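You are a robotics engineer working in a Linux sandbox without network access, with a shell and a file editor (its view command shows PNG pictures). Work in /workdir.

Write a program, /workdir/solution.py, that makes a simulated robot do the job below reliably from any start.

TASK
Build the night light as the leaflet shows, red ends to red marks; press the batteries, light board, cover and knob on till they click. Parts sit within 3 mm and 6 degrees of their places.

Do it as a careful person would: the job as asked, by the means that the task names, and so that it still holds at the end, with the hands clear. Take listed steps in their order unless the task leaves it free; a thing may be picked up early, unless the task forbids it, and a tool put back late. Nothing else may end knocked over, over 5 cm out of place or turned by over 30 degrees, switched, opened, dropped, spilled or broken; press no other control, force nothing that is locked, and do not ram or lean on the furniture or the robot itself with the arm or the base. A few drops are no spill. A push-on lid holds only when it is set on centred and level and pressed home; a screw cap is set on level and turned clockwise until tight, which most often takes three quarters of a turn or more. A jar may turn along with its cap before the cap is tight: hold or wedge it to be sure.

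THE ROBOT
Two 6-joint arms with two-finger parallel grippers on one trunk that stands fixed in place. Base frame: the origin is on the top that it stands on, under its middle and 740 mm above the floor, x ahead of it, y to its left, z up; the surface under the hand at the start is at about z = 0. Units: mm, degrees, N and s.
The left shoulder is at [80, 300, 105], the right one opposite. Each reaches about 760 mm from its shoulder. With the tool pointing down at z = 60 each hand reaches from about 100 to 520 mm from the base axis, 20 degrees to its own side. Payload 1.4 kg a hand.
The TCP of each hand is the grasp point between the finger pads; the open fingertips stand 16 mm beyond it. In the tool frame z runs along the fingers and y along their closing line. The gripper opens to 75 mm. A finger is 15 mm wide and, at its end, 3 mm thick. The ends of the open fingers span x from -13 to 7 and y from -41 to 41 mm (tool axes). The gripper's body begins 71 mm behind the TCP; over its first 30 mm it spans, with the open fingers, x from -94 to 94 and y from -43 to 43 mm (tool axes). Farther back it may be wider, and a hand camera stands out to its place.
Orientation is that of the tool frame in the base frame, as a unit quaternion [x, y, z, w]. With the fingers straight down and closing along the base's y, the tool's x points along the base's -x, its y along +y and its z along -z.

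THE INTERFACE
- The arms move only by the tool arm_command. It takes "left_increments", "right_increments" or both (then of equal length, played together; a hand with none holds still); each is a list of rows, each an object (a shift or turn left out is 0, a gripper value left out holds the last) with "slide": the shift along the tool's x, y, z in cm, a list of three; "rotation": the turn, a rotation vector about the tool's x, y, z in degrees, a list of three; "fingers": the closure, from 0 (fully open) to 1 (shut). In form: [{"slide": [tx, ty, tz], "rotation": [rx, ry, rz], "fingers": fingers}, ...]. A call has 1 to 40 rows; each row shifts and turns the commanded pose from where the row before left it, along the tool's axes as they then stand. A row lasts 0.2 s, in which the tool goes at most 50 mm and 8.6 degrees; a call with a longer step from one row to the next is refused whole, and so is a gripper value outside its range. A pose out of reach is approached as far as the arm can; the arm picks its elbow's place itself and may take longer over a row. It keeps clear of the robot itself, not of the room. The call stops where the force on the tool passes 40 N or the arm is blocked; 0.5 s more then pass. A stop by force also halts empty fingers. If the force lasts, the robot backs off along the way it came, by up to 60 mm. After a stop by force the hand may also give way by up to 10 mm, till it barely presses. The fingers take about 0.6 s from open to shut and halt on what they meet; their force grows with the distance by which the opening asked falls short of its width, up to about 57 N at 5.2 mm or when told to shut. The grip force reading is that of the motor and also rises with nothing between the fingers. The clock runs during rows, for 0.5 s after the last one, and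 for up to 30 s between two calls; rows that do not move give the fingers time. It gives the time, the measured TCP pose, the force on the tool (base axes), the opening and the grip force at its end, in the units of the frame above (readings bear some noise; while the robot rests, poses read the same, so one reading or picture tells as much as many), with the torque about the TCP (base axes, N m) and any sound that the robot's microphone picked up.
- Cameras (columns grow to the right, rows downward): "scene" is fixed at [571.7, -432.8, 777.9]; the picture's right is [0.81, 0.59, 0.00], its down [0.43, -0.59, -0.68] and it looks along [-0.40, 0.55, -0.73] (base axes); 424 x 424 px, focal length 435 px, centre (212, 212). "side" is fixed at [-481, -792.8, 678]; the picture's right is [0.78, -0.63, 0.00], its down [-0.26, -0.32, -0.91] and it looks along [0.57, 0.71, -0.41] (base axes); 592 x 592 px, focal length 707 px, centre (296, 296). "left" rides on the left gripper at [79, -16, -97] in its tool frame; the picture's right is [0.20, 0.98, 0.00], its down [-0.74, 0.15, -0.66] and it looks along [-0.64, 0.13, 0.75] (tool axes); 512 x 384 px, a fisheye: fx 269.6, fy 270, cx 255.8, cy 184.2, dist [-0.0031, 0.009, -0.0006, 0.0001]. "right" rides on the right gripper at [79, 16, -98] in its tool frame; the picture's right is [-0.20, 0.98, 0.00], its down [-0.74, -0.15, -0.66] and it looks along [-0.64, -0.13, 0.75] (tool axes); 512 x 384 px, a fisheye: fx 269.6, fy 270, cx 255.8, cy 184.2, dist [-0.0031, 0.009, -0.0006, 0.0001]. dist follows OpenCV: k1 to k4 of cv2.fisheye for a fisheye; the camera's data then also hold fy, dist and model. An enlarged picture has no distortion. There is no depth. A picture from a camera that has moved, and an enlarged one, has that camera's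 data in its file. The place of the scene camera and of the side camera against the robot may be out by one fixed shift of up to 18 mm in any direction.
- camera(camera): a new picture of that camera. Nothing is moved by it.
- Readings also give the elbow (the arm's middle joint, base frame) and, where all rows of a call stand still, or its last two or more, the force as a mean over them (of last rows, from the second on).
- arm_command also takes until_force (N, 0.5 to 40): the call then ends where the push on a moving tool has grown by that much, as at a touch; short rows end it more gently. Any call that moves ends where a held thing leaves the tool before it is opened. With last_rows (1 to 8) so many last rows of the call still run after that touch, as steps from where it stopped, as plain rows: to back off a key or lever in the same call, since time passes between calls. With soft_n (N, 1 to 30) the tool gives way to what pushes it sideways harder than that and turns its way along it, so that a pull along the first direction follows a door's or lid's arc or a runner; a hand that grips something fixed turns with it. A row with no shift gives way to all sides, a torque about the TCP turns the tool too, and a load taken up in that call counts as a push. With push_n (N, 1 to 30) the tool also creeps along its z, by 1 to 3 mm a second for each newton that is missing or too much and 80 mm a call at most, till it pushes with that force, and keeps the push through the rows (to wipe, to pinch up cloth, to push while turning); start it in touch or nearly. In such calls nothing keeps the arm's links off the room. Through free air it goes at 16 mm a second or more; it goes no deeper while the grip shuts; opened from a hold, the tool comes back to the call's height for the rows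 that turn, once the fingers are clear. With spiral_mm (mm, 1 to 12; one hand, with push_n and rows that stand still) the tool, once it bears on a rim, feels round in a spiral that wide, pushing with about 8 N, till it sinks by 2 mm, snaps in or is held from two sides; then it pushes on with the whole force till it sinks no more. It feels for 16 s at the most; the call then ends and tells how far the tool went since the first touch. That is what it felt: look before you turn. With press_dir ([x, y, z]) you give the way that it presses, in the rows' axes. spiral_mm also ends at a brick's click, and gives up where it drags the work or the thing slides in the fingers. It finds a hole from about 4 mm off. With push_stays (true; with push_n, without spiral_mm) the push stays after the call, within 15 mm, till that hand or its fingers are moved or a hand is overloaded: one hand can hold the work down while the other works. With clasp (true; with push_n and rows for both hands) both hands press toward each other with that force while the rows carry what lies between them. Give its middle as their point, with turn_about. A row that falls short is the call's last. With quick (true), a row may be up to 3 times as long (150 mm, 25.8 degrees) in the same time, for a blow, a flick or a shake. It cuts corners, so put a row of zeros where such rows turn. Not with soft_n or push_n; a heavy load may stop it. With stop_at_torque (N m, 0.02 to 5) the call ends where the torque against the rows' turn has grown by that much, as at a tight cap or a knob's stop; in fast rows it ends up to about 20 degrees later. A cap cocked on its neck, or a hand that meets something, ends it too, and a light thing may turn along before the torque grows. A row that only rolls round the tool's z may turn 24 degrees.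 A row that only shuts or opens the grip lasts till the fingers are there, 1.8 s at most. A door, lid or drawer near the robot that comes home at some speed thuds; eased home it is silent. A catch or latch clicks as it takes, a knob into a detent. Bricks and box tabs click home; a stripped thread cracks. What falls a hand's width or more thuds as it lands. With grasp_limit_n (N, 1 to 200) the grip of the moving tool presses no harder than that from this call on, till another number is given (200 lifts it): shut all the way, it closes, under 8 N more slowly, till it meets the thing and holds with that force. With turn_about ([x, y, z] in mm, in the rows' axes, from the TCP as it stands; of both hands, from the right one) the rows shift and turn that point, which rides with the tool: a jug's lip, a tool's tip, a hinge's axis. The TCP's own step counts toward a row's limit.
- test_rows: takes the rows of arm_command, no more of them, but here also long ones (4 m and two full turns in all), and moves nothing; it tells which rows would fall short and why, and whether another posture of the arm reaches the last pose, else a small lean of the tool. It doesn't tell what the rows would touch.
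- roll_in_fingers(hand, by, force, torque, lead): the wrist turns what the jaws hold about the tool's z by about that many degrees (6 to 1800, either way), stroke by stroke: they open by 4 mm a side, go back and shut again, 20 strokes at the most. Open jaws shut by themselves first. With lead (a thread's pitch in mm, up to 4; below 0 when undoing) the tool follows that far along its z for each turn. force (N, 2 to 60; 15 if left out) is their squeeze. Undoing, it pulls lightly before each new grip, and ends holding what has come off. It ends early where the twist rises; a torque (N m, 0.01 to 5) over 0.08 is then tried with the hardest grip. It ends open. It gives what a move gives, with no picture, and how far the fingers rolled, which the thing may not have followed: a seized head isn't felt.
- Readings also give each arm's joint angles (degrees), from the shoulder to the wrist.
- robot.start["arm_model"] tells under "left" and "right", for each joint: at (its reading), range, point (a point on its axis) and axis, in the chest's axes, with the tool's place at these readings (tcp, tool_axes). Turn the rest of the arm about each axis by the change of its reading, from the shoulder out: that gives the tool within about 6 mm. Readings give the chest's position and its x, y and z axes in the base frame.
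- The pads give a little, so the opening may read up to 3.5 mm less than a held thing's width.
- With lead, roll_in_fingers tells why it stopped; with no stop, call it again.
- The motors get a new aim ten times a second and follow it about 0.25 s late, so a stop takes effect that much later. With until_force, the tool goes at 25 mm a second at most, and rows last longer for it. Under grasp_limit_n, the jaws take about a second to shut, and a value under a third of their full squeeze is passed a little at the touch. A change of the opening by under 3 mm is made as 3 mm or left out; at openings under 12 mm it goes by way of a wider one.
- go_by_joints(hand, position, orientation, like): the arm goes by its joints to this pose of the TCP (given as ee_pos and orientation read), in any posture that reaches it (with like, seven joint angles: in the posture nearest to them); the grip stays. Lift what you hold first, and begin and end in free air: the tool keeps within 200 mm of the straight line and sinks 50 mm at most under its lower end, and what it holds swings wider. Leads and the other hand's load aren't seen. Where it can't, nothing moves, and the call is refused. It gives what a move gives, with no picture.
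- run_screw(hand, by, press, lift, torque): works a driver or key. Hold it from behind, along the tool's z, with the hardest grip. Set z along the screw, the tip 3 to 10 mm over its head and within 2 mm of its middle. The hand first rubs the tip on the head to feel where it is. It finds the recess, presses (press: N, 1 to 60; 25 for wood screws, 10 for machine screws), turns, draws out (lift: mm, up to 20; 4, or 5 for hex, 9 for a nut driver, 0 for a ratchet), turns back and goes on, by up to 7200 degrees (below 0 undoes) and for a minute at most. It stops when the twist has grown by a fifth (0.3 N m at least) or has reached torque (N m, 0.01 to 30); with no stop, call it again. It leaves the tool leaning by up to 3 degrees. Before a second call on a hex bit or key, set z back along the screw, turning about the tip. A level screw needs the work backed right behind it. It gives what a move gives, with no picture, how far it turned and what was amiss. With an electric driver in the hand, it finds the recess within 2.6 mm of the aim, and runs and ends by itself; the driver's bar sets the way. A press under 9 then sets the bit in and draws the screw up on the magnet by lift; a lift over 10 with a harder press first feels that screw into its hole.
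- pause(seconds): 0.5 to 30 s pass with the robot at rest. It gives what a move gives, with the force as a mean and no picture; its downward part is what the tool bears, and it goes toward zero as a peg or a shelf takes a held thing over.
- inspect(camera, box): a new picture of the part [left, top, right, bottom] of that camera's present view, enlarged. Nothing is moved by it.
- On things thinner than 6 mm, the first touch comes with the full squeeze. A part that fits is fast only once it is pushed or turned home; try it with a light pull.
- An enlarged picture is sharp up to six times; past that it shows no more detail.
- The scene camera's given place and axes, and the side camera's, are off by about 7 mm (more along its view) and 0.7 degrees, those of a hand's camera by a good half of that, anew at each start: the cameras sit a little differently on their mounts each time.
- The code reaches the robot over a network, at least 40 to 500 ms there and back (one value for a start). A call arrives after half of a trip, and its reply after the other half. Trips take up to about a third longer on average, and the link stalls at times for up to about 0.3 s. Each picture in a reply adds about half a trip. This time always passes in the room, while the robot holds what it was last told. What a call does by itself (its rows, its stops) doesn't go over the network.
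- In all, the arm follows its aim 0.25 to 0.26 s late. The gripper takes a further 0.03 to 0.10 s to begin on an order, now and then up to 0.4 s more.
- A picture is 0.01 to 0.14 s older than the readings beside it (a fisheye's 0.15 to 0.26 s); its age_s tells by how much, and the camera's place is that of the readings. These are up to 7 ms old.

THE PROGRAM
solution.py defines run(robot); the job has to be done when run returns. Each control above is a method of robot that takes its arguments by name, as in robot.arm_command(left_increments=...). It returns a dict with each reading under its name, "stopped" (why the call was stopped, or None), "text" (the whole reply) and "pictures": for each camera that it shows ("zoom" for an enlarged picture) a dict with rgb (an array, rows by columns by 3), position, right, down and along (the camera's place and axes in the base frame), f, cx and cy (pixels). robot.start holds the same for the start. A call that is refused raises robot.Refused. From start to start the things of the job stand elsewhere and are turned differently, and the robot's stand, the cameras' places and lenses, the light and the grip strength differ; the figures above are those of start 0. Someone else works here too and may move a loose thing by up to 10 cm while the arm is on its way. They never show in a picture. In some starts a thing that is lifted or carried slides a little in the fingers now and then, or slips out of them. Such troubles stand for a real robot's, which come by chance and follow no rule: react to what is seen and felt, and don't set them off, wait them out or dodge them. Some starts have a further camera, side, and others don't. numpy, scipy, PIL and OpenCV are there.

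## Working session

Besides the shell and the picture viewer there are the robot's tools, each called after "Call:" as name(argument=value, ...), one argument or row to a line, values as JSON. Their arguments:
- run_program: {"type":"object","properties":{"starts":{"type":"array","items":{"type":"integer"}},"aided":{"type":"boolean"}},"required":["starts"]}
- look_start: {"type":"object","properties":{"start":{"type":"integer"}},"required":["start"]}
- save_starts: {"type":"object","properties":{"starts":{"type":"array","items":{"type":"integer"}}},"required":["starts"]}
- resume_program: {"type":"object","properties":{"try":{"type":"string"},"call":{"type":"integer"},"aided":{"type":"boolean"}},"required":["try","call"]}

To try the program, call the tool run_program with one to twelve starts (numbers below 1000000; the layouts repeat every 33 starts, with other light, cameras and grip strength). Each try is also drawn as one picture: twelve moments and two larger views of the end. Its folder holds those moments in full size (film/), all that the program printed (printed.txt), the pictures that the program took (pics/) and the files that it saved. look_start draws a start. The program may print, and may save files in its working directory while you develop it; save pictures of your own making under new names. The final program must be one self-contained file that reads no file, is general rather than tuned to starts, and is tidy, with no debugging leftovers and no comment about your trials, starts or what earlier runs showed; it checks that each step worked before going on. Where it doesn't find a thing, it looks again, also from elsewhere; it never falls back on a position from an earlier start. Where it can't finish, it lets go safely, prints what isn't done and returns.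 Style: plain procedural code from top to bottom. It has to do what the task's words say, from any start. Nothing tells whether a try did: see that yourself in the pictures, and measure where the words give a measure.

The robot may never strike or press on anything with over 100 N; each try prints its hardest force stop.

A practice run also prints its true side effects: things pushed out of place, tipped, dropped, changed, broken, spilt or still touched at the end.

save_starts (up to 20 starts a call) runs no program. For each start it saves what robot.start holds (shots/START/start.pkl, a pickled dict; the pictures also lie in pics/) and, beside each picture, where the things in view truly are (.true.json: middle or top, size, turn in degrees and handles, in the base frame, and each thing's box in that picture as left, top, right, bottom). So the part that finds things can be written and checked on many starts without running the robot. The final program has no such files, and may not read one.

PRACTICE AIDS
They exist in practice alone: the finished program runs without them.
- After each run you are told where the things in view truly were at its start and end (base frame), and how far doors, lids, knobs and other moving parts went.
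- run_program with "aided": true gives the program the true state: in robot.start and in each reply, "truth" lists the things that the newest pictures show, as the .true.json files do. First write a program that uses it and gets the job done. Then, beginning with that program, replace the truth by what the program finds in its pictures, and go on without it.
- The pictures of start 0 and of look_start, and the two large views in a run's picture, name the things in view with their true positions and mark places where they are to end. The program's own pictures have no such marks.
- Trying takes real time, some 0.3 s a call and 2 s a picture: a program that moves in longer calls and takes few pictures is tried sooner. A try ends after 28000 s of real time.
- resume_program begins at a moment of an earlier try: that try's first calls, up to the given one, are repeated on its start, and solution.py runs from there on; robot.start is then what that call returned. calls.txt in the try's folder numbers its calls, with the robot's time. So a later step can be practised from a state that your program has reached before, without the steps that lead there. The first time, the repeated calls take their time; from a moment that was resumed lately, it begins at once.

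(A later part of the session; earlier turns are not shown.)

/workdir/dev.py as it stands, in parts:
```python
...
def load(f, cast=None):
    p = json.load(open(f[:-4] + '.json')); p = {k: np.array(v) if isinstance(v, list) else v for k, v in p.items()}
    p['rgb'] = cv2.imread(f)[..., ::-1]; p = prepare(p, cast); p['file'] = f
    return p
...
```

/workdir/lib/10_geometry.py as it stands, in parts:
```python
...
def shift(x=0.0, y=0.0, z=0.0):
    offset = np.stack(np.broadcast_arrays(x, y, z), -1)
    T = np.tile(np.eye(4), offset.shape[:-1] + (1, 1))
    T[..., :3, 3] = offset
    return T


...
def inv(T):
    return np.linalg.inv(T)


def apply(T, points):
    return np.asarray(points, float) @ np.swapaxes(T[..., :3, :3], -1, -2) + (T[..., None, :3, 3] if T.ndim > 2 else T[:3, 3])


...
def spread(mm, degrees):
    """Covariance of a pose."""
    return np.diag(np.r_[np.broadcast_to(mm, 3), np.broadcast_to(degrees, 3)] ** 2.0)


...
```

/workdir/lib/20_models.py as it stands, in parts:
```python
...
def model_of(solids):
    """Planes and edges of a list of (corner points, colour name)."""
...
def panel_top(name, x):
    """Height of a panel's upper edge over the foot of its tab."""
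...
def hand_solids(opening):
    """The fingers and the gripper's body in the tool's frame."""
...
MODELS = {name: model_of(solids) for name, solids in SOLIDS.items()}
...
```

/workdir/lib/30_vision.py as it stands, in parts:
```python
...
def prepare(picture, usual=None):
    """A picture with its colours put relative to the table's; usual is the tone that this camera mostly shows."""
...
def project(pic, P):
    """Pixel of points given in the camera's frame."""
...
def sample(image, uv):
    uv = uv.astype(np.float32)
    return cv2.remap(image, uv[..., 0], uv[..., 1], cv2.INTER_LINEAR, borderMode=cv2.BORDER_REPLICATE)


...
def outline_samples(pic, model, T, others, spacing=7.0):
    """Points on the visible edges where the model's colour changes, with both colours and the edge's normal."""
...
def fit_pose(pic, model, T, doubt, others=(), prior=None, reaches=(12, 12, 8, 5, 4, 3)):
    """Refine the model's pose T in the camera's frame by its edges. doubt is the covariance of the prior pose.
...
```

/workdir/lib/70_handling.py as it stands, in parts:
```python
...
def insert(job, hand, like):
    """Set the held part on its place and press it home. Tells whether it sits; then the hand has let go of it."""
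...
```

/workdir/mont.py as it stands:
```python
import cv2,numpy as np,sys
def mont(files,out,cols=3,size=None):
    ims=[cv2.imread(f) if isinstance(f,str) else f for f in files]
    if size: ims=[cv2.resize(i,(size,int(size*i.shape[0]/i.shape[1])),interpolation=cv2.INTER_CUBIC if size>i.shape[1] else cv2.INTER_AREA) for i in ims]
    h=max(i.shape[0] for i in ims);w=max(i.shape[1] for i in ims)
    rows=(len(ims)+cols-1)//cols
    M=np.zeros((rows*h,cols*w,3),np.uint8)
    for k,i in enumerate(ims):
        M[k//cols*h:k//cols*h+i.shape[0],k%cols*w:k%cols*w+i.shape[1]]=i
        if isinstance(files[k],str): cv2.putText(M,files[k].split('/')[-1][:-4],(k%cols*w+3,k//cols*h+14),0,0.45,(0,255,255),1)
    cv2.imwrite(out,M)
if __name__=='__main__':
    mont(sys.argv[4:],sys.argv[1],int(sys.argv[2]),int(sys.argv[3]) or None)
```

```bash
cd /workdir && sed -n '/===== board/,/===== cover/p' runs/016_start46/said.txt | grep -v pressed | cut -c1-150 | head -48; echo ...; sed -n '/===== board/,/===== cover/p' runs/016_start46/said.txt | tail -14 | cut -c1-150; sed -n '/===== knob/,/===== wave/p' runs/016_start42/said.txt | cut -c1-150
```

```text
[119 211s] ===== board left score -5 False pitch 15
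[121 218s]   #39 observe board share 1.00 n 252 odd 7 moved [ 4.  -1.6  6.   1.2 -1.1 -0.1]
[123 223s]   #40 observe board share 0.98 n 301 odd 1 moved [-1.2  0.8  0.6 -0.1  0.5 -0.2]
[126 228s] closed board 35.2 [ 0.5  0.3 -0.7  0.1 -0.1 -0.1]
[128 230s]   #41 held board share 0.86 n 217 odd -1 moved [-0.3  0.1  0.2 -0.1  0.3 -0.1]
[128 230s] halt board [189.1 -56.1   0. ]
[131 244s]   #42 held board share 0.92 n 252 odd -1 moved [ 0.1 -0.  -0.  -0.  -0.2 -0.1]
[137 253s]   #43 observe board share 1.00 n 236 odd 2 moved [ 0.8 -0.2 -1.3 -0.2 -0.6 -0.2]
[137 253s] ===== board right score 132 True pitch 0
[140 265s]   #44 observe board share 0.98 n 322 odd 1 moved [0.2 0.6 0.9 0.2 0.3 0.5]
[142 269s] closed board 35.2 [-1.2  0.1 -1.3 -0.5  0.1  0.3]
[144 271s]   #45 held board share 0.90 n 270 odd -1 moved [ 1.1 -0.   0.7 -0.1  0.2  0.1]
[144 271s] halt board [ 80.2 100.3   0. ]
[146 277s]   #46 held board share 0.93 n 282 odd -1 moved [-0. -0. -0. -0.  0.  0.]
[152 286s]   #47 observe board share 0.99 n 267 odd 2 moved [-1.1 -0.9  2.8  0.1  0.4  0.3]
[152 286s] ===== board right score 133 True pitch 0
[154 289s]   #48 observe board share 0.98 n 346 odd 4 moved [ 0.6  0.8  0.7  0.   0.2 -0.2]
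[157 294s] closed board 34.9 [-0.7 -0.1 -0.8 -0.1  0.   0.2]
[159 296s]   #49 held board share 0.92 n 281 odd -1 moved [-1.3 -0.1  0.4 -0.2  0.1  0.1]
[161 302s]   #50 observe base share 0.94 n 324 odd 2 moved [ 0.1 -0.8  0.3  0.2  0.1 -0.3]
[162 302s]   #51 held board share 0.95 n 284 odd -1 moved [-0.1 -0.   0.1 -0.1  0.1 -0. ]
[164 305s]   #52 observe base share 0.93 n 303 odd 1 moved [-0.3 -0.2  0.1  0.2  0.1 -0. ]
[168 311s] down board (0, 0) [ 1.5  1.4  1.2  0.4 -0.5  0.1] [ 0.4 -0.2  3.6]
[178 328s]   #53 held board share 0.94 n 281 odd -1 moved [-0.   0.  -0.1  0.1  0.1  0. ]
[180 330s]   MOVED? base 36.38451089462864
[180 330s]   #54 observe base share 0.90 n 307 odd 21 moved [ 1.9  1.9  3.7  0.4 -0.2 -0.6]
[183 334s] down board (0, 0) [-0.7 -0.7 -0.5 -0.3  0.1  0.2] [-0.4 -0.2 -2. ]
[193 352s]   #55 held board share 0.96 n 286 odd -1 moved [-0.   0.   0.   0.1 -0.   0. ]
[195 353s]   #56 observe base share 0.92 n 281 odd 4 moved [-0.8  0.  -1.2  0.   0.1 -0.5]
[199 359s] down board (0, 1.2) [ 1.3  1.5  0.9  0.1 -0.2  0.2] [-0.1 -0.2  0.6]
[209 376s]   #57 held board share 0.91 n 273 odd -1 moved [-0.1  0.   0.  -0.   0.2 -0. ]
[211 378s]   #58 observe base share 0.84 n 328 odd 21 moved [ 0.3 -1.   3.4  0.1  0.1 -0.2]
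[216 384s]     unsettled [-0.2 -0.8  0.2  0.1  0.   0.2]
[217 386s] down board (0, -1.2) [-0.5 -0.9  0.   0.2 -0.1  0.2] [ 0.   0.4 -1.6]
[227 403s]   #59 held board share 0.95 n 286 odd -1 moved [ 0.1 -0.  -0.1 -0.  -0.1  0. ]
[229 405s]   #60 observe base share 0.94 n 304 odd 7 moved [ 0.3 -1.3 -2.   0.   0.1 -0.6]
[234 412s] down board (1.5, 0) [ 1.8  0.2  0.7 -0.   0.  -0. ] [ 0.2 -0.4  1.8]
[244 429s]   #61 held board share 0.95 n 286 odd -1 moved [-0.  0. -0.  0.  0.  0.]
[246 431s]   #62 observe base share 0.92 n 278 odd 4 moved [ 1.3  0.9 -0.8  0.  -0.  -0.3]
[251 438s] down board (-1.5, 0) [-1.   0.5  0.7  0.2 -0.4  0.2] [ 0.1 -0.   2.9]
[261 455s]   #63 held board share 0.99 n 298 odd -1 moved [ 0.  -0.  -0.  -0.   0.2 -0. ]
[263 457s]   #64 observe base share 0.90 n 261 odd 3 moved [-0.9  0.4 -0.4 -0.   0.2  0.6]
[266 461s] down board (0, 2.4) [ 0.9  3.2  3.1  0.1 -0.2 -0. ] [1.9 0.1 4.6]
[276 478s]   #65 held board share 0.99 n 298 odd -1 moved [-0.1  0.   0.1  0.1  0.2 -0. ]
[278 480s]   #66 observe base share 0.92 n 302 odd 2 moved [ 1.  -0.9 -0.5 -0.1 -0.  -0.1]
[282 486s] down board (0, -2.4) [-0.6 -2.1  3.6 -0.  -0.1 -0.1] [0.6 0.2 5.3]
[292 505s] halt board [ 399.1 -168.7    0. ]
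[294 509s]   #67 held board share 0.85 n 255 odd -1 moved [ 0.  -0.   0.  -0.   0.1  0. ]
...
[300 519s]   #68 observe board share 0.86 n 227 odd 1 moved [ 1.1  0.7 -0.7  0.  -0.3  0.2]
[300 519s] ===== board right score 132 True pitch 0
[302 521s]   #69 observe board share 0.92 n 325 odd 1 moved [ 0.7 -0.2 -0.8 -0.  -0.1 -0.1]
[306 527s]     unsettled [-0.1  0.8 -1.2 -0.3 -0.1 -0.1]
[307 529s] closed board 34.9 [ 0.1  0.5 -0.1 -0.1 -0.  -0.1]
[309 531s]   #70 held board share 0.85 n 254 odd -1 moved [ 0.4 -0.1  0.1 -0.3 -0.1 -0. ]
[311 535s]   #71 observe base share 0.95 n 338 odd 0 moved [ 0.5  0.  -0.3  0.1  0.1 -0.1]
[312 535s]   #72 held board share 0.96 n 285 odd -1 moved [-0.1  0.   0.1 -0.1  0.1 -0. ]
[314 537s]   #73 observe base share 0.91 n 252 odd 0 moved [-0.  -0.  -0.   0.1 -0.   0. ]
[319 544s]     unsettled [ 1.2 -0.5  0.2  0.2  0.3  0.1]
[320 546s] down board (0, 0) [-0.   0.3  2.1  0.1 -0.1 -0.1] [-0.1  0.1  0.7]
[323 552s]   pressed 16 True
[328 558s]   #74 observe board share 1.00 n 312 odd 0 moved [-0.8  0.1  0.2 -0.   0.   0. ]
[328 558s] ===== cover right score 141 True pitch 10
[209 434s] ===== knob left score 134 True pitch 20
[212 444s]   #64 observe knob share 0.75 n 86 odd 1 moved [-1.2  1.9  1.9 -0.   0.2  0.5]
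[214 448s] closed knob 20.8 [-0.3 -0.1 -0.3  0.4 -0.2  0.1]
[216 451s]   #65 held knob share 0.85 n 72 odd -1 moved [-1.8 -0.5  1.4 -0.9  0.6  0. ]
[218 458s]   #66 observe cover share 0.97 n 248 odd 5 moved [-2.2 -4.1  1.5  0.2 -0.4  0.1]
[220 461s]   #67 observe cover share 0.98 n 264 odd 3 moved [-1.   0.1 -0.4  0.  -0.   0.2]
[221 461s]   #68 held knob share 0.66 n 57 odd -1 moved [-0.2  0.   0.1  0.6  0.7  0. ]
[223 464s]   #69 observe cover share 0.96 n 201 odd 7 moved [-0.9  1.4  0.1 -0.  -0.1  0.3]
[228 471s]     unsettled [ 0.6  0.5  0.  -0.   0.2  0. ]
[229 474s] down knob (0, 0) [ 1.6  0.3 10.4  0.4 -1.1  0.1] [ 1.2 -3.1  5.6]
[231 476s]   #70 held knob share 0.68 n 56 odd -1 moved [ 0.1  0.  -0.1  0.5  0.  -0.1]
[233 478s]   #71 observe cover share 0.97 n 244 odd 1 moved [-0.4  0.1 -0.5  0.  -0.1  0.2]
[238 485s]     unsettled [-2.4  0.9 -1.6 -0.3 -0.3 -0. ]
[239 488s] down knob (0, 0) [ 2.5  0.5 10.5  0.3 -1.3 -0.1] [ 1.  -3.3  4.9]
[241 490s]   #72 held knob share 0.69 n 58 odd -1 moved [-0.   0.   0.   0.1  0.  -0.1]
[243 492s]   #73 observe cover share 0.97 n 235 odd 0 moved [-0.1  0.3 -0.   0.  -0.1  0.1]
[248 500s]     unsettled [-2.6  0.9 -1.9 -0.  -0.3  0.1]
[249 502s] down knob (0, 1.2) [ 2.4  1.5 10.6  0.4 -0.8 -0.1] [ 1.6 -2.9  4.2]
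[251 504s]   #74 held knob share 0.55 n 47 odd -1 moved [-0.3 -0.   0.1 -0.3  0.3 -0. ]
[251 504s]   #75 held knob share 0.56 n 48 odd -1 moved [-0.3 -0.   0.1 -0.4  0.3 -0. ]
[253 506s]   #76 observe cover share 0.97 n 232 odd 6 moved [ 1.2 -1.9  0.2  0.  -0.  -0.3]
[258 514s]     unsettled [ 0.3 -0.3  1.2  0.   0.2 -0. ]
[259 517s] down knob (0, -1.2) [-1.4 -0.5  1.4  0.2  0.3  0.2] [ 1.1 -1.9  2.5]
[262 524s]   pressed 16 True
[267 531s]   #77 observe knob share 0.57 n 81 odd 2 moved [-1.9  0.3  0.4  0.1 -0.2  1.1]
[267 531s] ===== wave right score 140 True pitch 0
```

```bash
cd /workdir && cat > calls.py <<'E'
import pickle,sys,numpy as np
np.set_printoptions(precision=1, suppress=True, linewidth=200)
d=pickle.load(open('runs/%s/log.pkl'%sys.argv[1],'rb'))
h=sys.argv[2]
for i in range(int(sys.argv[3]),int(sys.argv[4])+1):
    n,kw,r,t=d['log'][i]
    if h+'_ee_pos' in r and n=='arm_command':
        print(i,'%.1f'%r['time_s'],np.array(r[h+'_ee_pos']),'F',np.array(r.get(h+'_mean force',r[h+'_force'])),'op',r[h+'_opening'],r[h+'_gripper_force'],r.get('heard'),r['stopped'])
    else: print(i,n)
E
python3 calls.py 016_start41 right 125 156; echo; python3 calls.py 016_start41 left 440 448; echo; python3 calls.py 016_start46 right 166 194; python3 calls.py 016_start46 right 318 326
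```

```text
125 220.4 [339.7 -65.8  45.4] F [-1.1 -0.6  0.9] op 34.9 53.7 None None
126 inspect
127 221.8 [339.  -64.6  44.8] F [ 0.1 -0.3  0.3] op 34.9 54.2 None None
128 223.0 [338.9 -65.1  44.6] F [ 1.   0.8 -0.2] op 34.9 53.9 None None
129 224.8 [338.9 -65.2  39.3] F [-1.4 -1.1  2.1] op 34.9 53.6 None None
130 226.8 [338.9 -64.8  38.3] F [0.8 0.7 8.8] op 34.9 53.8 None None
131 228.7 [338.2 -64.4  37.3] F [-0.5 -0.6 12.1] op 34.9 53.5 None None
132 230.7 [338.2 -64.4  37. ] F [ 0.   0.2 17.1] op 34.9 53.3 None None
133 232.7 [338.3 -64.3  36.4] F [ 0.5  1.  22.5] op 34.9 53.9 None None
134 234.6 [337.  -64.4  35. ] F [ 0.9  0.  26.2] op 34.9 54.3 None None
135 236.6 [336.7 -64.9  33.4] F [ 0.9  0.5 30.4] op 34.9 53.5 None None
136 238.6 [336.  -65.1  30.2] F [-1.3 -1.4 33. ] op 34.9 53.3 None None
137 240.1 [338.6 -64.8  40.5] F [-1.6 -0.9 -0.6] op 34.9 53.1 None None
138 241.5 [339.2 -65.9  44.8] F [-0.6  0.1 -1.6] op 34.9 53.7 None None
139 inspect
140 242.9 [339.  -65.6  45.3] F [-1.7 -1.6 -0.8] op 34.9 53.6 None None
141 inspect
142 244.4 [339.1 -65.3  45.2] F [0.5 0.1 0.5] op 34.9 54.1 None None
143 245.6 [337.8 -66.7  41.6] F [ 0.9  0.2 -0.2] op 34.9 54.1 None None
144 246.7 [338.7 -66.1  43.8] F [-1.  -1.2 -0.8] op 34.9 53.3 None None
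145 247.9 [338.7 -66.1  43.8] F [-0.7 -0.5 -0.6] op 34.9 53.6 None None
146 249.1 [338.7 -66.1  43.9] F [-0.6 -0.5 -0.2] op 34.9 53.9 None None
147 250.8 [338.5 -64.9  39.3] F [1.4 1.4 2.7] op 34.9 53.8 None None
148 252.8 [338.6 -65.2  38.4] F [0.9 0.3 8.4] op 34.9 53.7 None None
149 254.8 [338.9 -65.2  37.8] F [-1.3 -1.2 11.1] op 34.9 53.2 None None
150 256.8 [338.3 -64.4  36.9] F [ 0.1 -0.8 16.2] op 34.9 53.5 None None
151 258.7 [338.6 -64.7  36.1] F [ 1.2  0.6 21. ] op 34.9 53.5 None None
152 260.7 [337.7 -64.3  35.4] F [ 0.7 -0.  26.1] op 34.9 53.1 None None
153 262.7 [336.5 -65.4  32.6] F [-0.1 -0.7 29.2] op 34.9 53.6 None None
154 264.6 [335.8 -65.4  30.2] F [ 0.3 -0.2 33.8] op 34.9 53.4 None None
155 266.2 [337.9 -65.5  39. ] F [ 2.  -0.2  0.9] op 34.9 53.4 None None
156 267.8 [338.7 -65.6  42.1] F [-1.3 -1.2 -3.2] op 34.9 53.3 snap None

440 711.0 [339.4 -73.   47. ] F [ 1.4 -1.2  0.3] op 34.9 53.6 None None
441 712.2 [339.4 -72.1  45.4] F [-0.8  0.3 -0.5] op 34.9 53.7 None None
442 713.8 [340.4 -73.5  41.8] F [ 0.8 -0.8  1.2] op 34.9 53.9 None None
443 715.8 [340.  -72.6  40.4] F [-1.7  2.   5. ] op 34.9 53.7 None None
444 717.7 [339.4 -72.7  39.2] F [ 0.4 -0.8 11.2] op 34.9 53.9 None None
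445 719.7 [339.2 -71.8  38.2] F [-0.8  0.3 15.3] op 34.9 54.3 None None
446 721.7 [338.7 -71.5  36. ] F [ 2.  -2.5 20.2] op 34.9 54.1 snap None
447 723.2 [339.7 -73.3  40.1] F [-3.1  4.3 -2.4] op 34.9 53.7 None None
448 724.4 [340.  -72.8  40.6] F [ 0.1 -0.5 -0.4] op 34.9 53.6 None None

166 307.7 [ 269.9 -155.1   43.3] F [-0.5  0.1 -0.6] op 34.9 59.0 None None
167 308.9 [ 269.8 -155.1   43.3] F [ 1.5  1.2 -0.1] op 34.9 58.8 None None
168 310.7 [ 270.7 -154.3   38.3] F [ 0.4 -0.2  3.6] op 34.9 59.0 None None
169 312.7 [ 271.2 -155.1   37.7] F [-0.1 -0.1  7.3] op 34.9 58.6 None None
170 314.7 [ 271.4 -154.9   37.3] F [ 0.7 -0.1 12.5] op 34.9 58.9 None None
171 316.7 [ 271.9 -155.7   36.3] F [ 0.   2.  18.1] op 34.9 58.9 None None
172 318.7 [ 272.  -155.7   36.1] F [-0.5  1.3 22.8] op 34.9 58.9 None None
173 320.7 [ 271.6 -155.9   35.6] F [-0.6  0.9 27.9] op 34.9 58.7 None None
174 322.7 [ 270.3 -156.9   33.5] F [ 0.   1.1 29.8] op 34.9 59.1 None None
175 324.8 [ 269.8 -156.6   31.9] F [-0.5  1.2 35.2] op 34.9 58.4 None None
176 326.4 [ 270.6 -154.6   37.8] F [1.5 1.  2.7] op 34.9 58.4 None None
177 328.0 [ 272.5 -153.8   40.5] F [-0.1 -0.3 -4.2] op 34.9 58.8 snap None
178 inspect
179 329.7 [ 271.7 -154.    41.2] F [ 0.2  0.1 -3.9] op 34.9 58.9 None None
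180 inspect
181 331.3 [ 272.5 -154.7   43.4] F [-1.4 -0.6 -3.9] op 34.9 58.7 None None
182 332.6 [ 272.6 -154.6   44.8] F [-0.3 -0.3 -3.3] op 34.9 58.6 None None
183 334.4 [ 271.7 -154.8   38.5] F [-0.4 -0.2 -2. ] op 34.9 58.8 None None
184 336.4 [ 273.  -154.9   37.3] F [0.3 0.1 2.9] op 34.9 58.9 pop None
185 338.4 [ 273.4 -155.3   36.9] F [0.4 0.8 8.1] op 34.9 58.9 None None
186 340.4 [ 273.2 -154.6   36.6] F [-0.9 -0.6 12.5] op 34.9 58.5 None None
187 342.4 [ 273.4 -154.6   36.3] F [-0.9 -0.8 17.2] op 34.9 58.4 None None
188 344.4 [ 273.6 -154.8   35.8] F [-0.  -0.4 22.3] op 34.9 58.8 None None
189 346.4 [ 273.9 -155.5   35.3] F [-1.1 -0.3 27.1] op 34.9 58.8 None None
190 348.4 [ 271.9 -156.5   32.3] F [-1.3 -0.5 30.6] op 34.9 58.9 None None
191 350.0 [ 271.6 -154.2   40. ] F [ 1.  -0.9 -1.8] op 34.9 58.7 None None
192 351.6 [ 270.6 -154.6   49.8] F [ 0.2 -0.4 -1.4] op 34.9 58.4 None None
193 inspect
194 353.2 [ 270.9 -153.6   49.3] F [-0.6 -0.8 -0.1] op 34.9 58.3 None None
318 542.5 [ 274.3 -155.1   44.6] F [ 0.8  0.6 -0.2] op 34.9 59.3 None None
319 543.7 [ 272.  -155.5   44.7] F [-0.8 -1.  -0.8] op 34.9 59.5 None None
320 545.6 [ 273.1 -155.1   40.5] F [-0.1  0.1  0.7] op 34.9 59.1 None None
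321 547.6 [ 274.2 -156.    38.7] F [0.3 1.6 8.4] op 34.9 58.5 None None
322 549.6 [ 274.4 -156.1   38.3] F [-1.2  0.7 11.6] op 34.9 59.1 None None
323 551.6 [ 274.1 -156.    37.1] F [-0.2  2.1 16.5] op 34.9 59.2 snap None
324 553.2 [ 272.2 -154.8   38.5] F [-0.3 -0.4 -0.2] op 34.9 58.8 None None
325 554.4 [ 272.4 -154.7   38.5] F [-0.8 -0.7 -1.7] op 34.9 59.1 None None
326 555.8 [ 272.3 -154.5   38.4] F [ 0.3 -0.  -0.4] op 44.2 0.1 None None
```

```bash
cd /workdir && rm -f v/*.png; python3 mont.py v/a.png 3 512 runs/016_start41/t039.jpg runs/016_start41/t040.jpg runs/016_start41/t041.jpg runs/016_start41/t084.jpg runs/016_start46/t053.jpg runs/016_start46/t072.jpg
```

```text
(no output)
```

View /workdir/v/a.png

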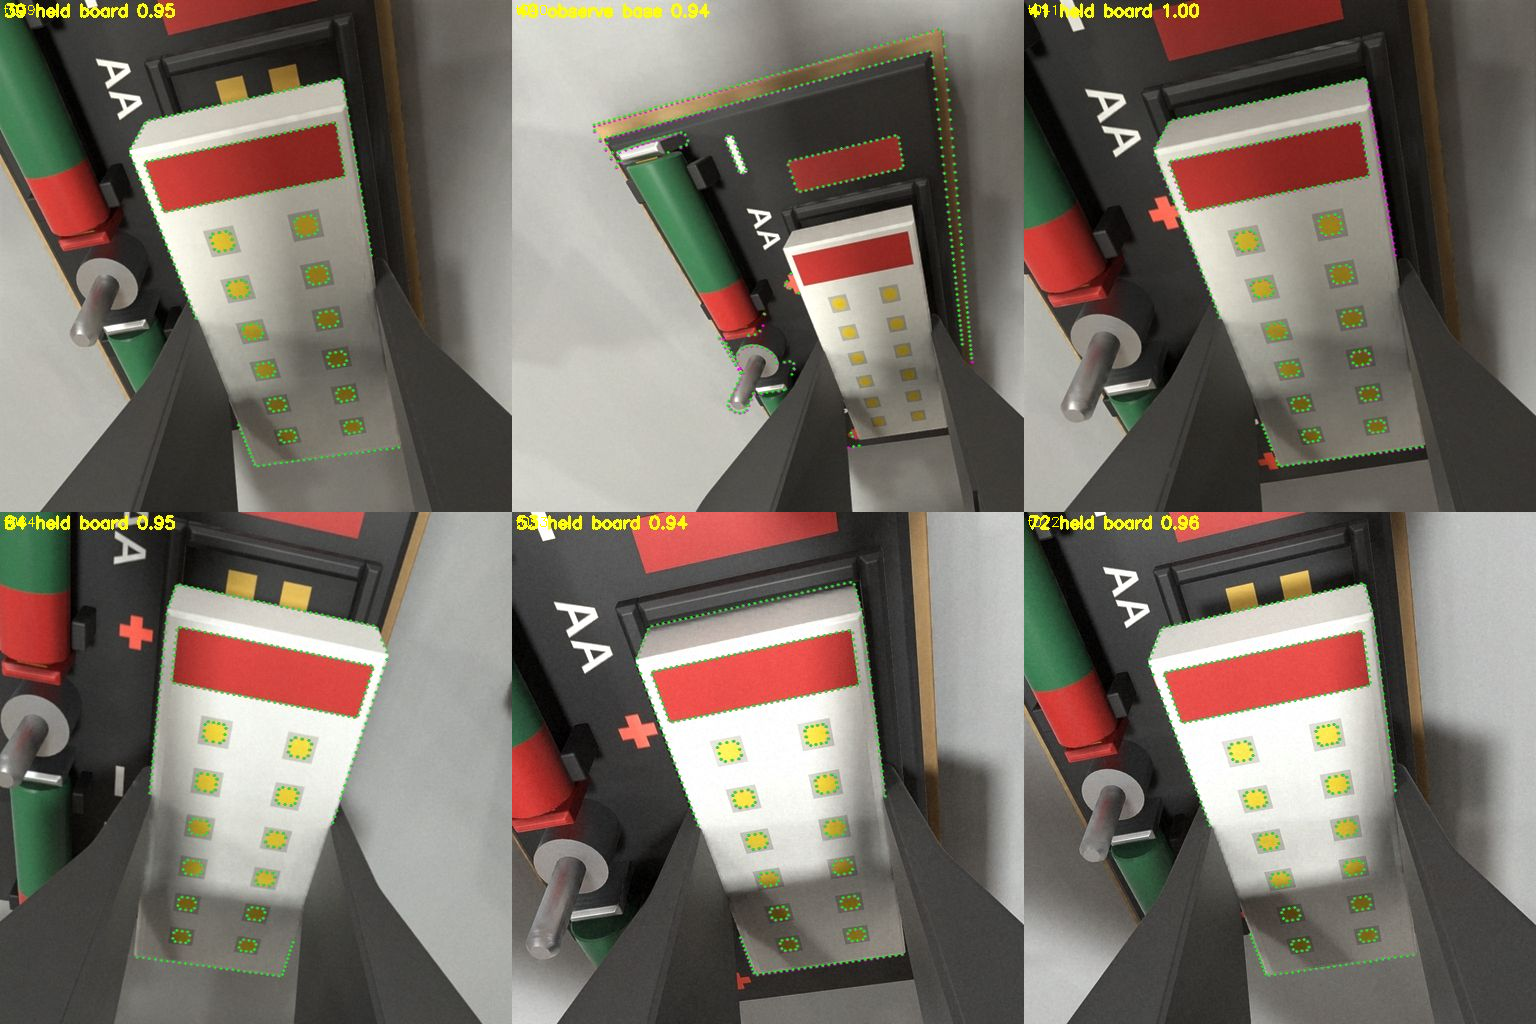

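```bash
cd /workdir; ls -l --time-style=full-iso runs/016_*/printed.txt runs/016_*/solution.py | awk '{print $7,$9}' | sort | cut -c1-8,19-; grep -h -B3 -A6 "left the tool" runs/016_start42/said.txt runs/016_start43/said.txt | cut -c1-160; python3 calls.py 016_start42 right 292 296; grep -c . runs/016_start42/calls.txt; grep -h "held" runs/01[56]_*/said.txt | awk '{gsub(/\[|\]/,""); if ($7>0.75 && (($13>2||$13<-2)||($15>2||$15<-2)||($14>2||$14<-2))) print}' | head -30
```

```text
15:42:31 runs/016_start43/solution.py
15:42:31 runs/016_start39/solution.py
15:42:31 runs/016_start45/solution.py
15:42:31 runs/016_start38/solution.py
15:42:43 runs/016_start42/solution.py
15:42:44 runs/016_start37/solution.py
15:42:44 runs/016_start36/solution.py
15:42:44 runs/016_start46/solution.py
15:42:57 runs/016_start33/solution.py
15:42:59 runs/016_start44/solution.py
15:42:59 runs/016_start41/solution.py
15:42:59 runs/016_start40/solution.py
15:56:04 runs/016_start42/printed.txt
15:56:22 runs/016_start44/printed.txt
15:58:07 runs/016_start33/printed.txt
15:58:13 runs/016_start45/printed.txt
15:58:18 runs/016_start38/printed.txt
15:58:33 runs/016_start43/printed.txt
15:58:48 runs/016_start39/printed.txt
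16:02:24 runs/016_start46/printed.txt
16:06:25 runs/016_start36/printed.txt
16:07:48 runs/016_start41/printed.txt
16:13:52 runs/016_start40/printed.txt
16:18:08 runs/016_start37/printed.txt
[288 581s] ===== hill right score 136 True pitch 0
[291 593s]   #84 observe hill share 0.75 n 79 odd 1 moved [ 0.9  0.4 -0.1  0.2 -0.6 -0. ]
[294 598s] closed hill 3.1 [-0.5  0.  -0.8 -0.2  0.2  0.1]
[295 600s]   STOPPED stopped in row 6 (right hand): the held thing left the tool; the commanded pose is now the measured one 0.0
[295 600s] SETBACK the hill slipped out of the fingers
--
[91 198s]   #25 observe second battery share 0.96 n 132 odd 1 moved [-0.9  0.3 -0.7  0.  -0.1 -0.3]
[94 204s] closed second battery 12.7 [ 0.9  0.2  0.5  0.1 -0.1 -0.1]
[96 206s]   #26 held second battery share 1.00 n 85 odd -1 moved [0.3 0.2 1.2 0.  0.4 0.1]
[97 209s]   STOPPED stopped in row 9 (left hand): the held thing left the tool; the commanded pose is now the measured one 0.0
[97 209s] SETBACK the second battery slipped out of the fingers
[99 212s]   mark second battery [133.  617.2] 0.66
[100 212s]   #27 found 0.81 True second battery share 0.98 n 97 odd 0 moved [ 2.3  0.5 -1.7 -0.1  0.4 -2.5]
[100 212s] ===== second battery left score 146 True pitch 0
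[102 216s]   #28 observe second battery share 0.99 n 134 odd 0 moved [-0.4  0.1 -0.2  0.1 -0.1 -0.2]
[105 222s] closed second battery 13.0 [ 0.7 -0.6  0.1  0.4  0.3  0.2]
292 595.4 [ 326.6 -409.9   75.7] F [0.3 0.1 1. ] op 18.2 0.1 None None
293 596.8 [ 327.6 -410.    75.8] F [-0.4  0.4 -0.8] op 18.2 0.0 None None
294 598.5 [ 327.6 -410.    75.8] F [ 0.6 -0.2  0.1] op 3.1 49.6 None None
295 600.5 [ 328.8 -410.9   94.9] F [-0.4  0.2 -1.4] op 0.0 34.9 None stopped in row 6 (right hand): the held thing left the tool; the commanded pose is now the measured one
296 606.6 [ 233.3 -323.8  318.5] F [ 0.3  2.6 -3.6] op 0.0 35.1 None None
296
67 136s   #20 held first battery share 0.98 n 88 odd -1 moved  0.7  0.  -0.1  0.   0.2  0.2
73 150s   #23 held first battery share 0.82 n 68 odd -1 moved -0.2 -0.   0.1 -0.   0.1  0. 
95 195s   #28 held second battery share 0.87 n 71 odd -1 moved  0.7  0.2  0.5 -0.   0.9  0.3
98 205s   #30 held second battery share 0.79 n 65 odd -1 moved -0.3 -0.1  0.4  0.   0.6  0. 
217 453s   #59 held hill share 0.91 n 80 odd -1 moved -3.9  1.4 -1.1  1.1  3.7  0.5
66 116s   #24 held first battery share 0.83 n 70 odd -1 moved -0.7 -0.1 -0.3 -0.  -0.   0.1
69 122s   #26 held first battery share 0.92 n 77 odd -1 moved  0.1 -0.   0.2 -0.1 -0.2  0.2
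87 153s   #30 held second battery share 0.78 n 67 odd -1 moved  0.3  0.1  0.3 -0.   0.5  0.4
90 162s   #32 held second battery share 0.79 n 67 odd -1 moved -0.4 -0.1  0.4 -0.   0.3  0.2
51 88s   STOPPED stopped in row 6 (left hand): the held thing left the tool; the commanded pose is now the measured one 0.0
61 104s   #21 held first battery share 0.94 n 91 odd -1 moved  1.  -0.1  1.6 -0.1 -0.   0.4
66 111s   #24 held first battery share 0.86 n 83 odd -1 moved  0.2  0.1  0.1 -0.1 -0.1 -0.1
92 154s   #29 held second battery share 0.61 n 64 odd -1 moved  0.9 -1.4 -2.5  0.  -4.5  4.5
94 163s   #30 held second battery share 0.59 n 66 odd -1 moved  0.2  0.  -0.6  0.1 -1.8 -0.1
109 187s   #34 held second battery share 0.94 n 95 odd -1 moved  0.4 -0.   0.3 -0.  -0.   0. 
112 193s   #36 held second battery share 0.82 n 79 odd -1 moved  0.3  0.   0.2 -0.  -0.1  0.1
136 231s   #41 held board share 0.80 n 193 odd -1 moved -0.3  2.1  0.3 11.9  0.  -0.7
176 311s   STOPPED stopped in row 10 (left hand): the held thing left the tool; the commanded pose is now the measured one 0.0
191 338s   #58 held cover share 0.87 n 253 odd -1 moved  0.1 -0.2 -3.8 -0.4 -0.2 -0.1
69 148s   #23 held first battery share 0.92 n 78 odd -1 moved -0.6  0.2  0.4  0.   1.   0. 
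76 162s   #27 held first battery share 0.98 n 82 odd -1 moved -0.   0.1  0.  -0.  -0.9 -0.1
102 212s   #32 held second battery share 0.82 n 70 odd -1 moved  0.7 -0.2  0.8 -0.  -0.4  0.4
106 224s   #34 held second battery share 0.84 n 71 odd -1 moved  0.3  0.1  0.6 -0.   0.3 -0.2
175 368s   #52 held cover share 0.89 n 289 odd -1 moved  1.5 -0.  -5.9 -0.1 -2.1 -0.4
248 503s   #69 held hill share 0.78 n 74 odd -1 moved  2.7 -1.6 -3.6 -0.7 -1.5  0.8
71 169s   #17 held first battery share 0.90 n 94 odd -1 moved  0.8 -0.  -0.7  0.  -0.6  0.1
73 179s   #18 held first battery share 0.94 n 100 odd -1 moved  0.1 -0.   0.1  0.  -0.   0.1
86 208s   #21 held first battery share 0.81 n 78 odd -1 moved  0.6  0.  -0.4 -0.1  0.6 -0.1
89 214s   #23 held first battery share 0.82 n 77 odd -1 moved -0.3 -0.   0.1 -0.   0.2  0. 
115 256s   #28 held second battery share 0.74 n 88 odd -1 moved  1.4 -0.1 -0.5  0.1  0.3  0.4
```

```bash
cd /workdir && cat > said.py <<'E'
import re,sys,glob,numpy as np
def traces(run):
    for l in open(run+'/said.txt'):
        m=re.match(r'\[(\d+) (\d+)s\]\s+#(\d+) (.*) share (\S+) n (\d+) odd (\S+) moved \[(.*)\]',l)
        if m: yield dict(call=int(m[1]),t=int(m[2]),n=int(m[3]),tag=m[4],share=float(m[5]),count=int(m[6]),odd=float(m[7]),mv=np.array(m[8].split(),float),line=l.rstrip())
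if __name__=='__main__':
    for run in sorted(glob.glob('runs/'+sys.argv[1])):
        for t in traces(run):
            if t['tag'].startswith('held') and t['share']>0.6 and np.linalg.norm(t['mv'][:3])>2.5: print(run[5:],t['line'])
E
python3 said.py '01[56]_*'; python3 - <<'E'
import sys; sys.path.insert(0,'/workdir')
from said import *
import collections
c=collections.defaultdict(list)
for run in sorted(glob.glob('/workdir/runs/01[56]_*')):
    seen=collections.Counter()
    for t in traces(run):
        tag=t['tag'].replace('UNSEEN','observe').replace('first ','').replace('second ','')
        if tag.startswith('found'): continue
        seen[tag]+=1
        if seen[tag]<8: c[tag].append((t['share'],t['count']))
for k,v in sorted(c.items()):
    v=np.array(v); print(k,len(v),np.percentile(v[:,0],[0,5,25,50]).round(2),np.percentile(v[:,1],[0,5,50]))
E
```

```text
015_start34 [217 453s]   #59 held hill share 0.91 n 80 odd -1 moved [-3.9  1.4 -1.1  1.1  3.7  0.5]
015_start48 [92 154s]   #29 held second battery share 0.61 n 64 odd -1 moved [ 0.9 -1.4 -2.5  0.  -4.5  4.5]
015_start48 [191 338s]   #58 held cover share 0.87 n 253 odd -1 moved [ 0.1 -0.2 -3.8 -0.4 -0.2 -0.1]
016_start33 [175 368s]   #52 held cover share 0.89 n 289 odd -1 moved [ 1.5 -0.  -5.9 -0.1 -2.1 -0.4]
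016_start33 [248 503s]   #69 held hill share 0.78 n 74 odd -1 moved [ 2.7 -1.6 -3.6 -0.7 -1.5  0.8]
016_start37 [220 451s]   #58 held wave share 0.77 n 58 odd -1 moved [-4.6 -0.2  1.5  0.1  0.6 -0.1]
016_start37 [224 467s]   #60 held wave share 1.00 n 62 odd -1 moved [-1.9  0.2 -3.5 -0.3 -0.9  0. ]
016_start37 [606 1003s]   #187 held sun share 0.69 n 85 odd -1 moved [ 48.8   1.3  -2.5  -1.5 -15.3  -1.1]
016_start39 [252 505s]   #63 held wave share 0.92 n 73 odd -1 moved [ 1.1 -0.2 -2.8  0.4  1.  -0.1]
016_start40 [663 1145s]   #222 held sun share 0.61 n 34 odd -1 moved [-5.6  1.8  1.6  0.7  0.5  1.3]
016_start42 [154 330s]   #50 held board share 0.78 n 208 odd -1 moved [ 2.1 -0.2  2.7  0.1 -0.3 -0.4]
016_start43 [236 453s]   #62 held wave share 1.00 n 56 odd -1 moved [-2.6  0.1 -2.1  0.8  0.5  0.1]
016_start43 [285 540s]   #77 held mountain share 0.65 n 52 odd -1 moved [-4.3  1.4 -1.2  0.4  0.8  1.2]
016_start44 [184 362s]   #50 held knob share 0.69 n 59 odd -1 moved [-1.8 -0.2  3.4 -1.4  0.9  0.1]
016_start45 [77 157s]   #23 held first battery share 0.86 n 68 odd -1 moved [ 4.3 -0.8 -6.7  0.  -4.6 -1. ]
016_start45 [265 563s]   #76 held sun share 0.92 n 66 odd -1 moved [ 1.3  1.5 -1.7  0.6 -0.9  0.5]
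016_start46 [428 739s]   #103 held mountain share 0.90 n 98 odd -1 moved [ 0.2 -2.5 -0.4 -1.6 -0.4 -0.1]
held battery 69 [0.56 0.61 0.79 0.86] [52.  60.4 77. ]
held board 59 [0.69 0.71 0.76 0.88] [184. 196. 255.]
held cover 33 [0.65 0.72 0.78 0.84] [190.  207.8 248. ]
held hill 30 [0.61 0.73 0.78 0.85] [41.   52.35 82.  ]
held knob 38 [0.29 0.45 0.56 0.64] [22.   36.75 53.5 ]
held mountain 31 [0.61 0.65 0.72 0.79] [39. 48. 63.]
held sun 63 [0.29 0.32 0.44 0.5 ] [22.  27.5 62. ]
held wave 31 [0.68 0.77 0.92 0.97] [47.  51.5 70. ]
mount hand 90 [0.97 0.99 0.99 1.  ] [ 79.   82.  117.5]
observe base 105 [0.66 0.73 0.83 0.91] [191.  218.4 318. ]
observe battery 98 [0.   0.76 0.87 0.92] [  0.    58.85 105.  ]
observe board 65 [0.76 0.78 0.87 0.97] [150.  176.6 268. ]
observe cover 105 [0.79 0.83 0.95 0.97] [134.  166.8 291. ]
observe hill 30 [0.56 0.65 0.68 0.76] [48.   63.35 79.  ]
observe knob 40 [0.   0.38 0.54 0.57] [ 0.  36.1 75.5]
observe mountain 31 [0.55 0.6  0.72 0.84] [58.  60.5 74. ]
observe rack 12 [0.7  0.72 0.8  0.86] [102.  109.7 155.5]
observe sun 30 [0.24 0.27 0.44 0.53] [21.   25.95 60.5 ]
observe wave 35 [0.76 0.78 0.87 0.94] [56.  60.1 80. ]
```

```bash
cd /workdir && grep -H "True rack\|observe rack" runs/01[56]_*/said.txt | awk '{split($1,a,"/"); n=substr($3,2); printf "runs/%s/t%03d.jpg\n",a[2],n}' > /tmp/l.txt; wc -l /tmp/l.txt; rm -f v/*.png; python3 mont.py v/a.png 6 256 $(head -30 /tmp/l.txt); cat -n /tmp/l.txt | head -30 | awk '{printf "%s %s; ",$1,$2}'
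```

```text
27 /tmp/l.txt
1 runs/015_start34/t013.jpg; 2 runs/015_start34/t064.jpg; 3 runs/015_start34/t073.jpg; 4 runs/015_start35/t019.jpg; 5 runs/015_start35/t073.jpg; 6 runs/015_start48/t009.jpg; 7 runs/015_start48/t086.jpg; 8 runs/016_start33/t017.jpg; 9 runs/016_start33/t081.jpg; 10 runs/016_start36/t012.jpg; 11 runs/016_start36/t086.jpg; 12 runs/016_start37/t016.jpg; 13 runs/016_start37/t078.jpg; 14 runs/016_start38/t009.jpg; 15 runs/016_start38/t079.jpg; 16 runs/016_start39/t009.jpg; 17 runs/016_start39/t083.jpg; 18 runs/016_start40/t013.jpg; 19 runs/016_start41/t008.jpg; 20 runs/016_start41/t121.jpg; 21 runs/016_start42/t009.jpg; 22 runs/016_start43/t013.jpg; 23 runs/016_start44/t011.jpg; 24 runs/016_start45/t014.jpg; 25 runs/016_start45/t072.jpg; 26 runs/016_start46/t018.jpg; 27 runs/016_start46/t107.jpg; 
```

View /workdir/v/a.png

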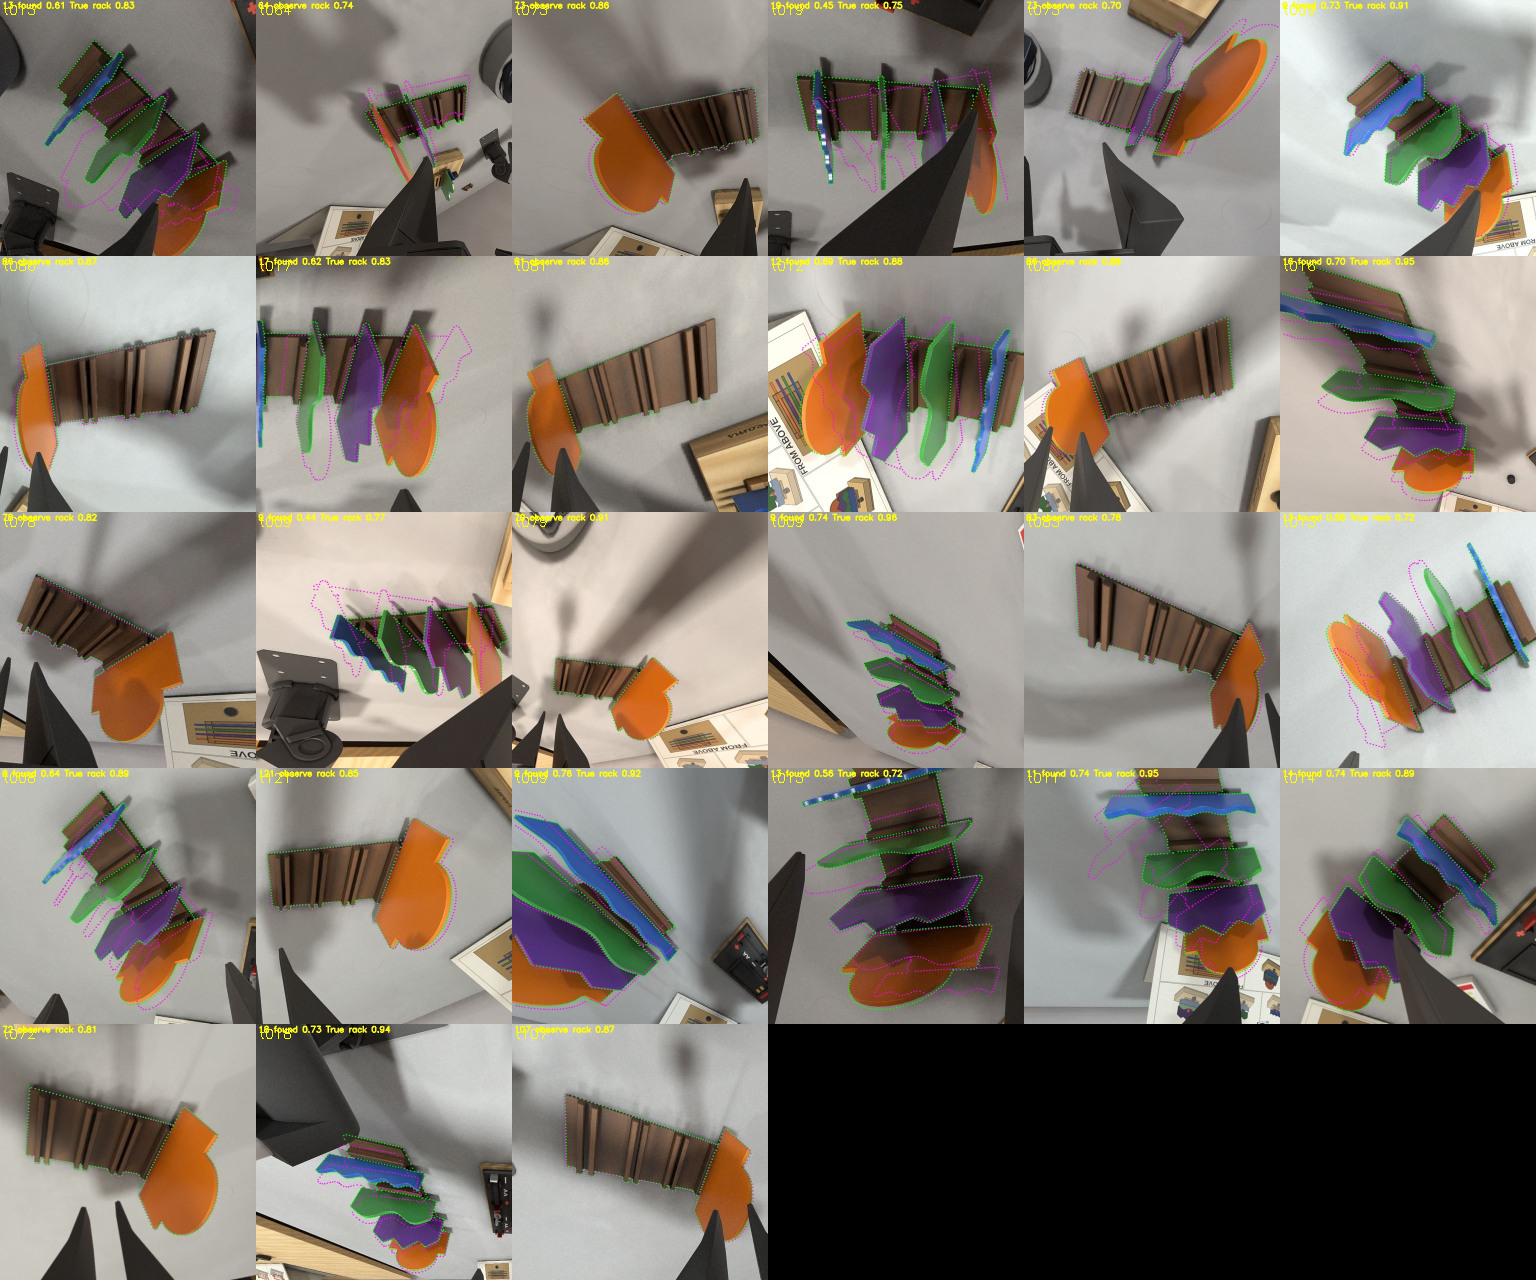

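```bash
cd /workdir && cat lib.py; ls runs/016_start45/pics | tail -6; python3 - <<'E'
import pickle
d=pickle.load(open('/workdir/runs/016_start45/log.pkl','rb'))
t=[t for t in d['traces'] if t['n']==72][0]
print(t['call'],t.keys()); print(d['log'][t['call']][0], d['log'][t['call']][2]['pictures'], d['log'][t['call']][2]['text'][:300])
E
```

```text
import json, glob, pickle, os, sys, time
for _f in sorted(glob.glob('/workdir/lib/*.py')): exec(compile(open(_f).read(), _f, 'exec'))
from mont import mont
np.set_printoptions(precision=2, suppress=True, linewidth=220)
TRUE = {'lamp base': 'base', 'slotted cover': 'cover', 'panel rack': 'rack', 'light board': 'board', 'battery': 'first battery', 'battery2': 'second battery', 'dimmer knob': 'knob', 'battery rest': 'rest', 'leaflet': 'leaflet', **{p + ' panel': p for p in PANELS}}
def true_pose(t):
    return shift(*t['centre'][:2], t['foot_top_z'][0] + (7.1 if t['name'] == 'battery' else 0)) @ turn(Z, t['yaw'])
def layout(s):
    th = {}
    for f in sorted(glob.glob(f'/workdir/shots/{s % 33}/pics/*.true.json')):
        for t in json.load(open(f))['things']:
            k = t['name']
            if k == 'battery' and 'battery' in th and np.hypot(*(np.array(th['battery']['centre']) - t['centre'])[:2]) > 10: k = 'battery2'
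            th[k] = t
    return {TRUE[k]: true_pose(t) for k, t in th.items()}
def SAY(job, *a, only=True): print(*a) if only else None
def TRACE(*a): pass
def KEEP(*a): pass
def load_job(run, tag):
    L = pickle.load(open(f'/workdir/runs/{run}/log.pkl', 'rb'))
    key = [k for k in L['jobs'] if tag == k[0] or tag == k[1]][0]
    return pickle.loads(L['jobs'][key]), L
344_zoom.json
344_zoom.png
346_zoom.json
346_zoom.png
359_zoom.json
359_zoom.png
256 dict_keys(['n', 'call', 'tag', 'name', 'T', 'fit', 'q', 'mount', 'tone', 'others', 'opening'])
inspect {'zoom': {'position': array([ 210.2, -291.4,  258.8]), 'right': array([ 0.9743, -0.0998,  0.2017]), 'down': array([-0.2158, -0.6692,  0.7111]), 'along': array([ 0.0641, -0.7364, -0.6735]), 'f': 435.0, 'cx': 205.3, 'cy': 404.0, 'age_s': 0.201}} 1.61 times; it has an f, cx and cy of its own
```

```bash
cd /workdir && cat >> lib.py <<'E'
_LOGS = {}
def load_trace(run, n):
    """the trace n of a run with its picture"""
    if run not in _LOGS: _LOGS[run] = pickle.load(open(f'/workdir/runs/{run}/log.pkl', 'rb'))
    L = _LOGS[run]
    t = [t for t in L['traces'] if t['n'] == n][0]
    k = sum(e[0] == 'inspect' for e in L['log'][:t['call'] + 1])
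    f = sorted(glob.glob(f'/workdir/runs/{run}/pics/*_zoom.png'))[k - 1]
    hand = L['log'][t['call']][1]['camera']
    p = dict(L['log'][t['call']][2]['pictures']['zoom'], rgb=cv2.imread(f)[..., ::-1])
    pic = prepare(p, t['tone'])
    pic['hand'] = model_of(hand_solids(t['opening'][hand])), inv(t['mount'][hand])
    others = [pic['hand'] if k == 'hand' else (MODELS[k], P) for k, P in t['others']]
    return t, pic, others, hand
def overlay(pic, model, poses, others):
    im = cv2.cvtColor(np.ascontiguousarray(pic['rgb']), cv2.COLOR_RGB2BGR)
    for T, c in poses:
        s = outline_samples(pic, model, T, others, 6.0)
        for u, v in project(pic, apply(T, s['P'])): cv2.circle(im, (int(round(u * 8)), int(round(v * 8))), 6, c, -1, cv2.LINE_AA, 3)
    return im
E
rm -f v/*.png; python3 - <<'E'
exec(open('/workdir/lib.py').read())
ims=[]
for run,n in (('016_start45',72),('016_start37',78),('016_start41',121),('015_start34',73)):
    t,pic,others,hand=load_trace(run,n)
    T=t['fit']['pose']@shift(0,69,6)
    f=fit_pose(pic,MODELS['sun'],T,spread(2,1),others); T=f['pose']
    s=np.sign(inv(T)[1,3])
    x,z=np.meshgrid(np.arange(-70,70,0.2),np.arange(135,0,-0.2))
    uv=project(pic,apply(T,np.stack([x,0*x+2*s,z],-1)))
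    im=sample(pic['rgb'].copy(),uv)[...,::-1].copy()
    for xx in np.arange(-60,60.1,1): cv2.circle(im,(int((xx+70)*5),int((135-panel_top('sun',xx))*5)),1,(0,255,0),-1)
    for zz in np.arange(14,80,2):
        for xx in (-60,60): cv2.circle(im,(int((xx+70)*5),int((135-zz)*5)),1,(0,255,0),-1)
    for xx in np.arange(-60,60.1,2): cv2.circle(im,(int((xx+70)*5),int((135-14)*5)),1,(0,255,0),-1)
    ims.append(im)
mont(ims,'/workdir/v/a.png',2)
E
```

```text
(no output)
```

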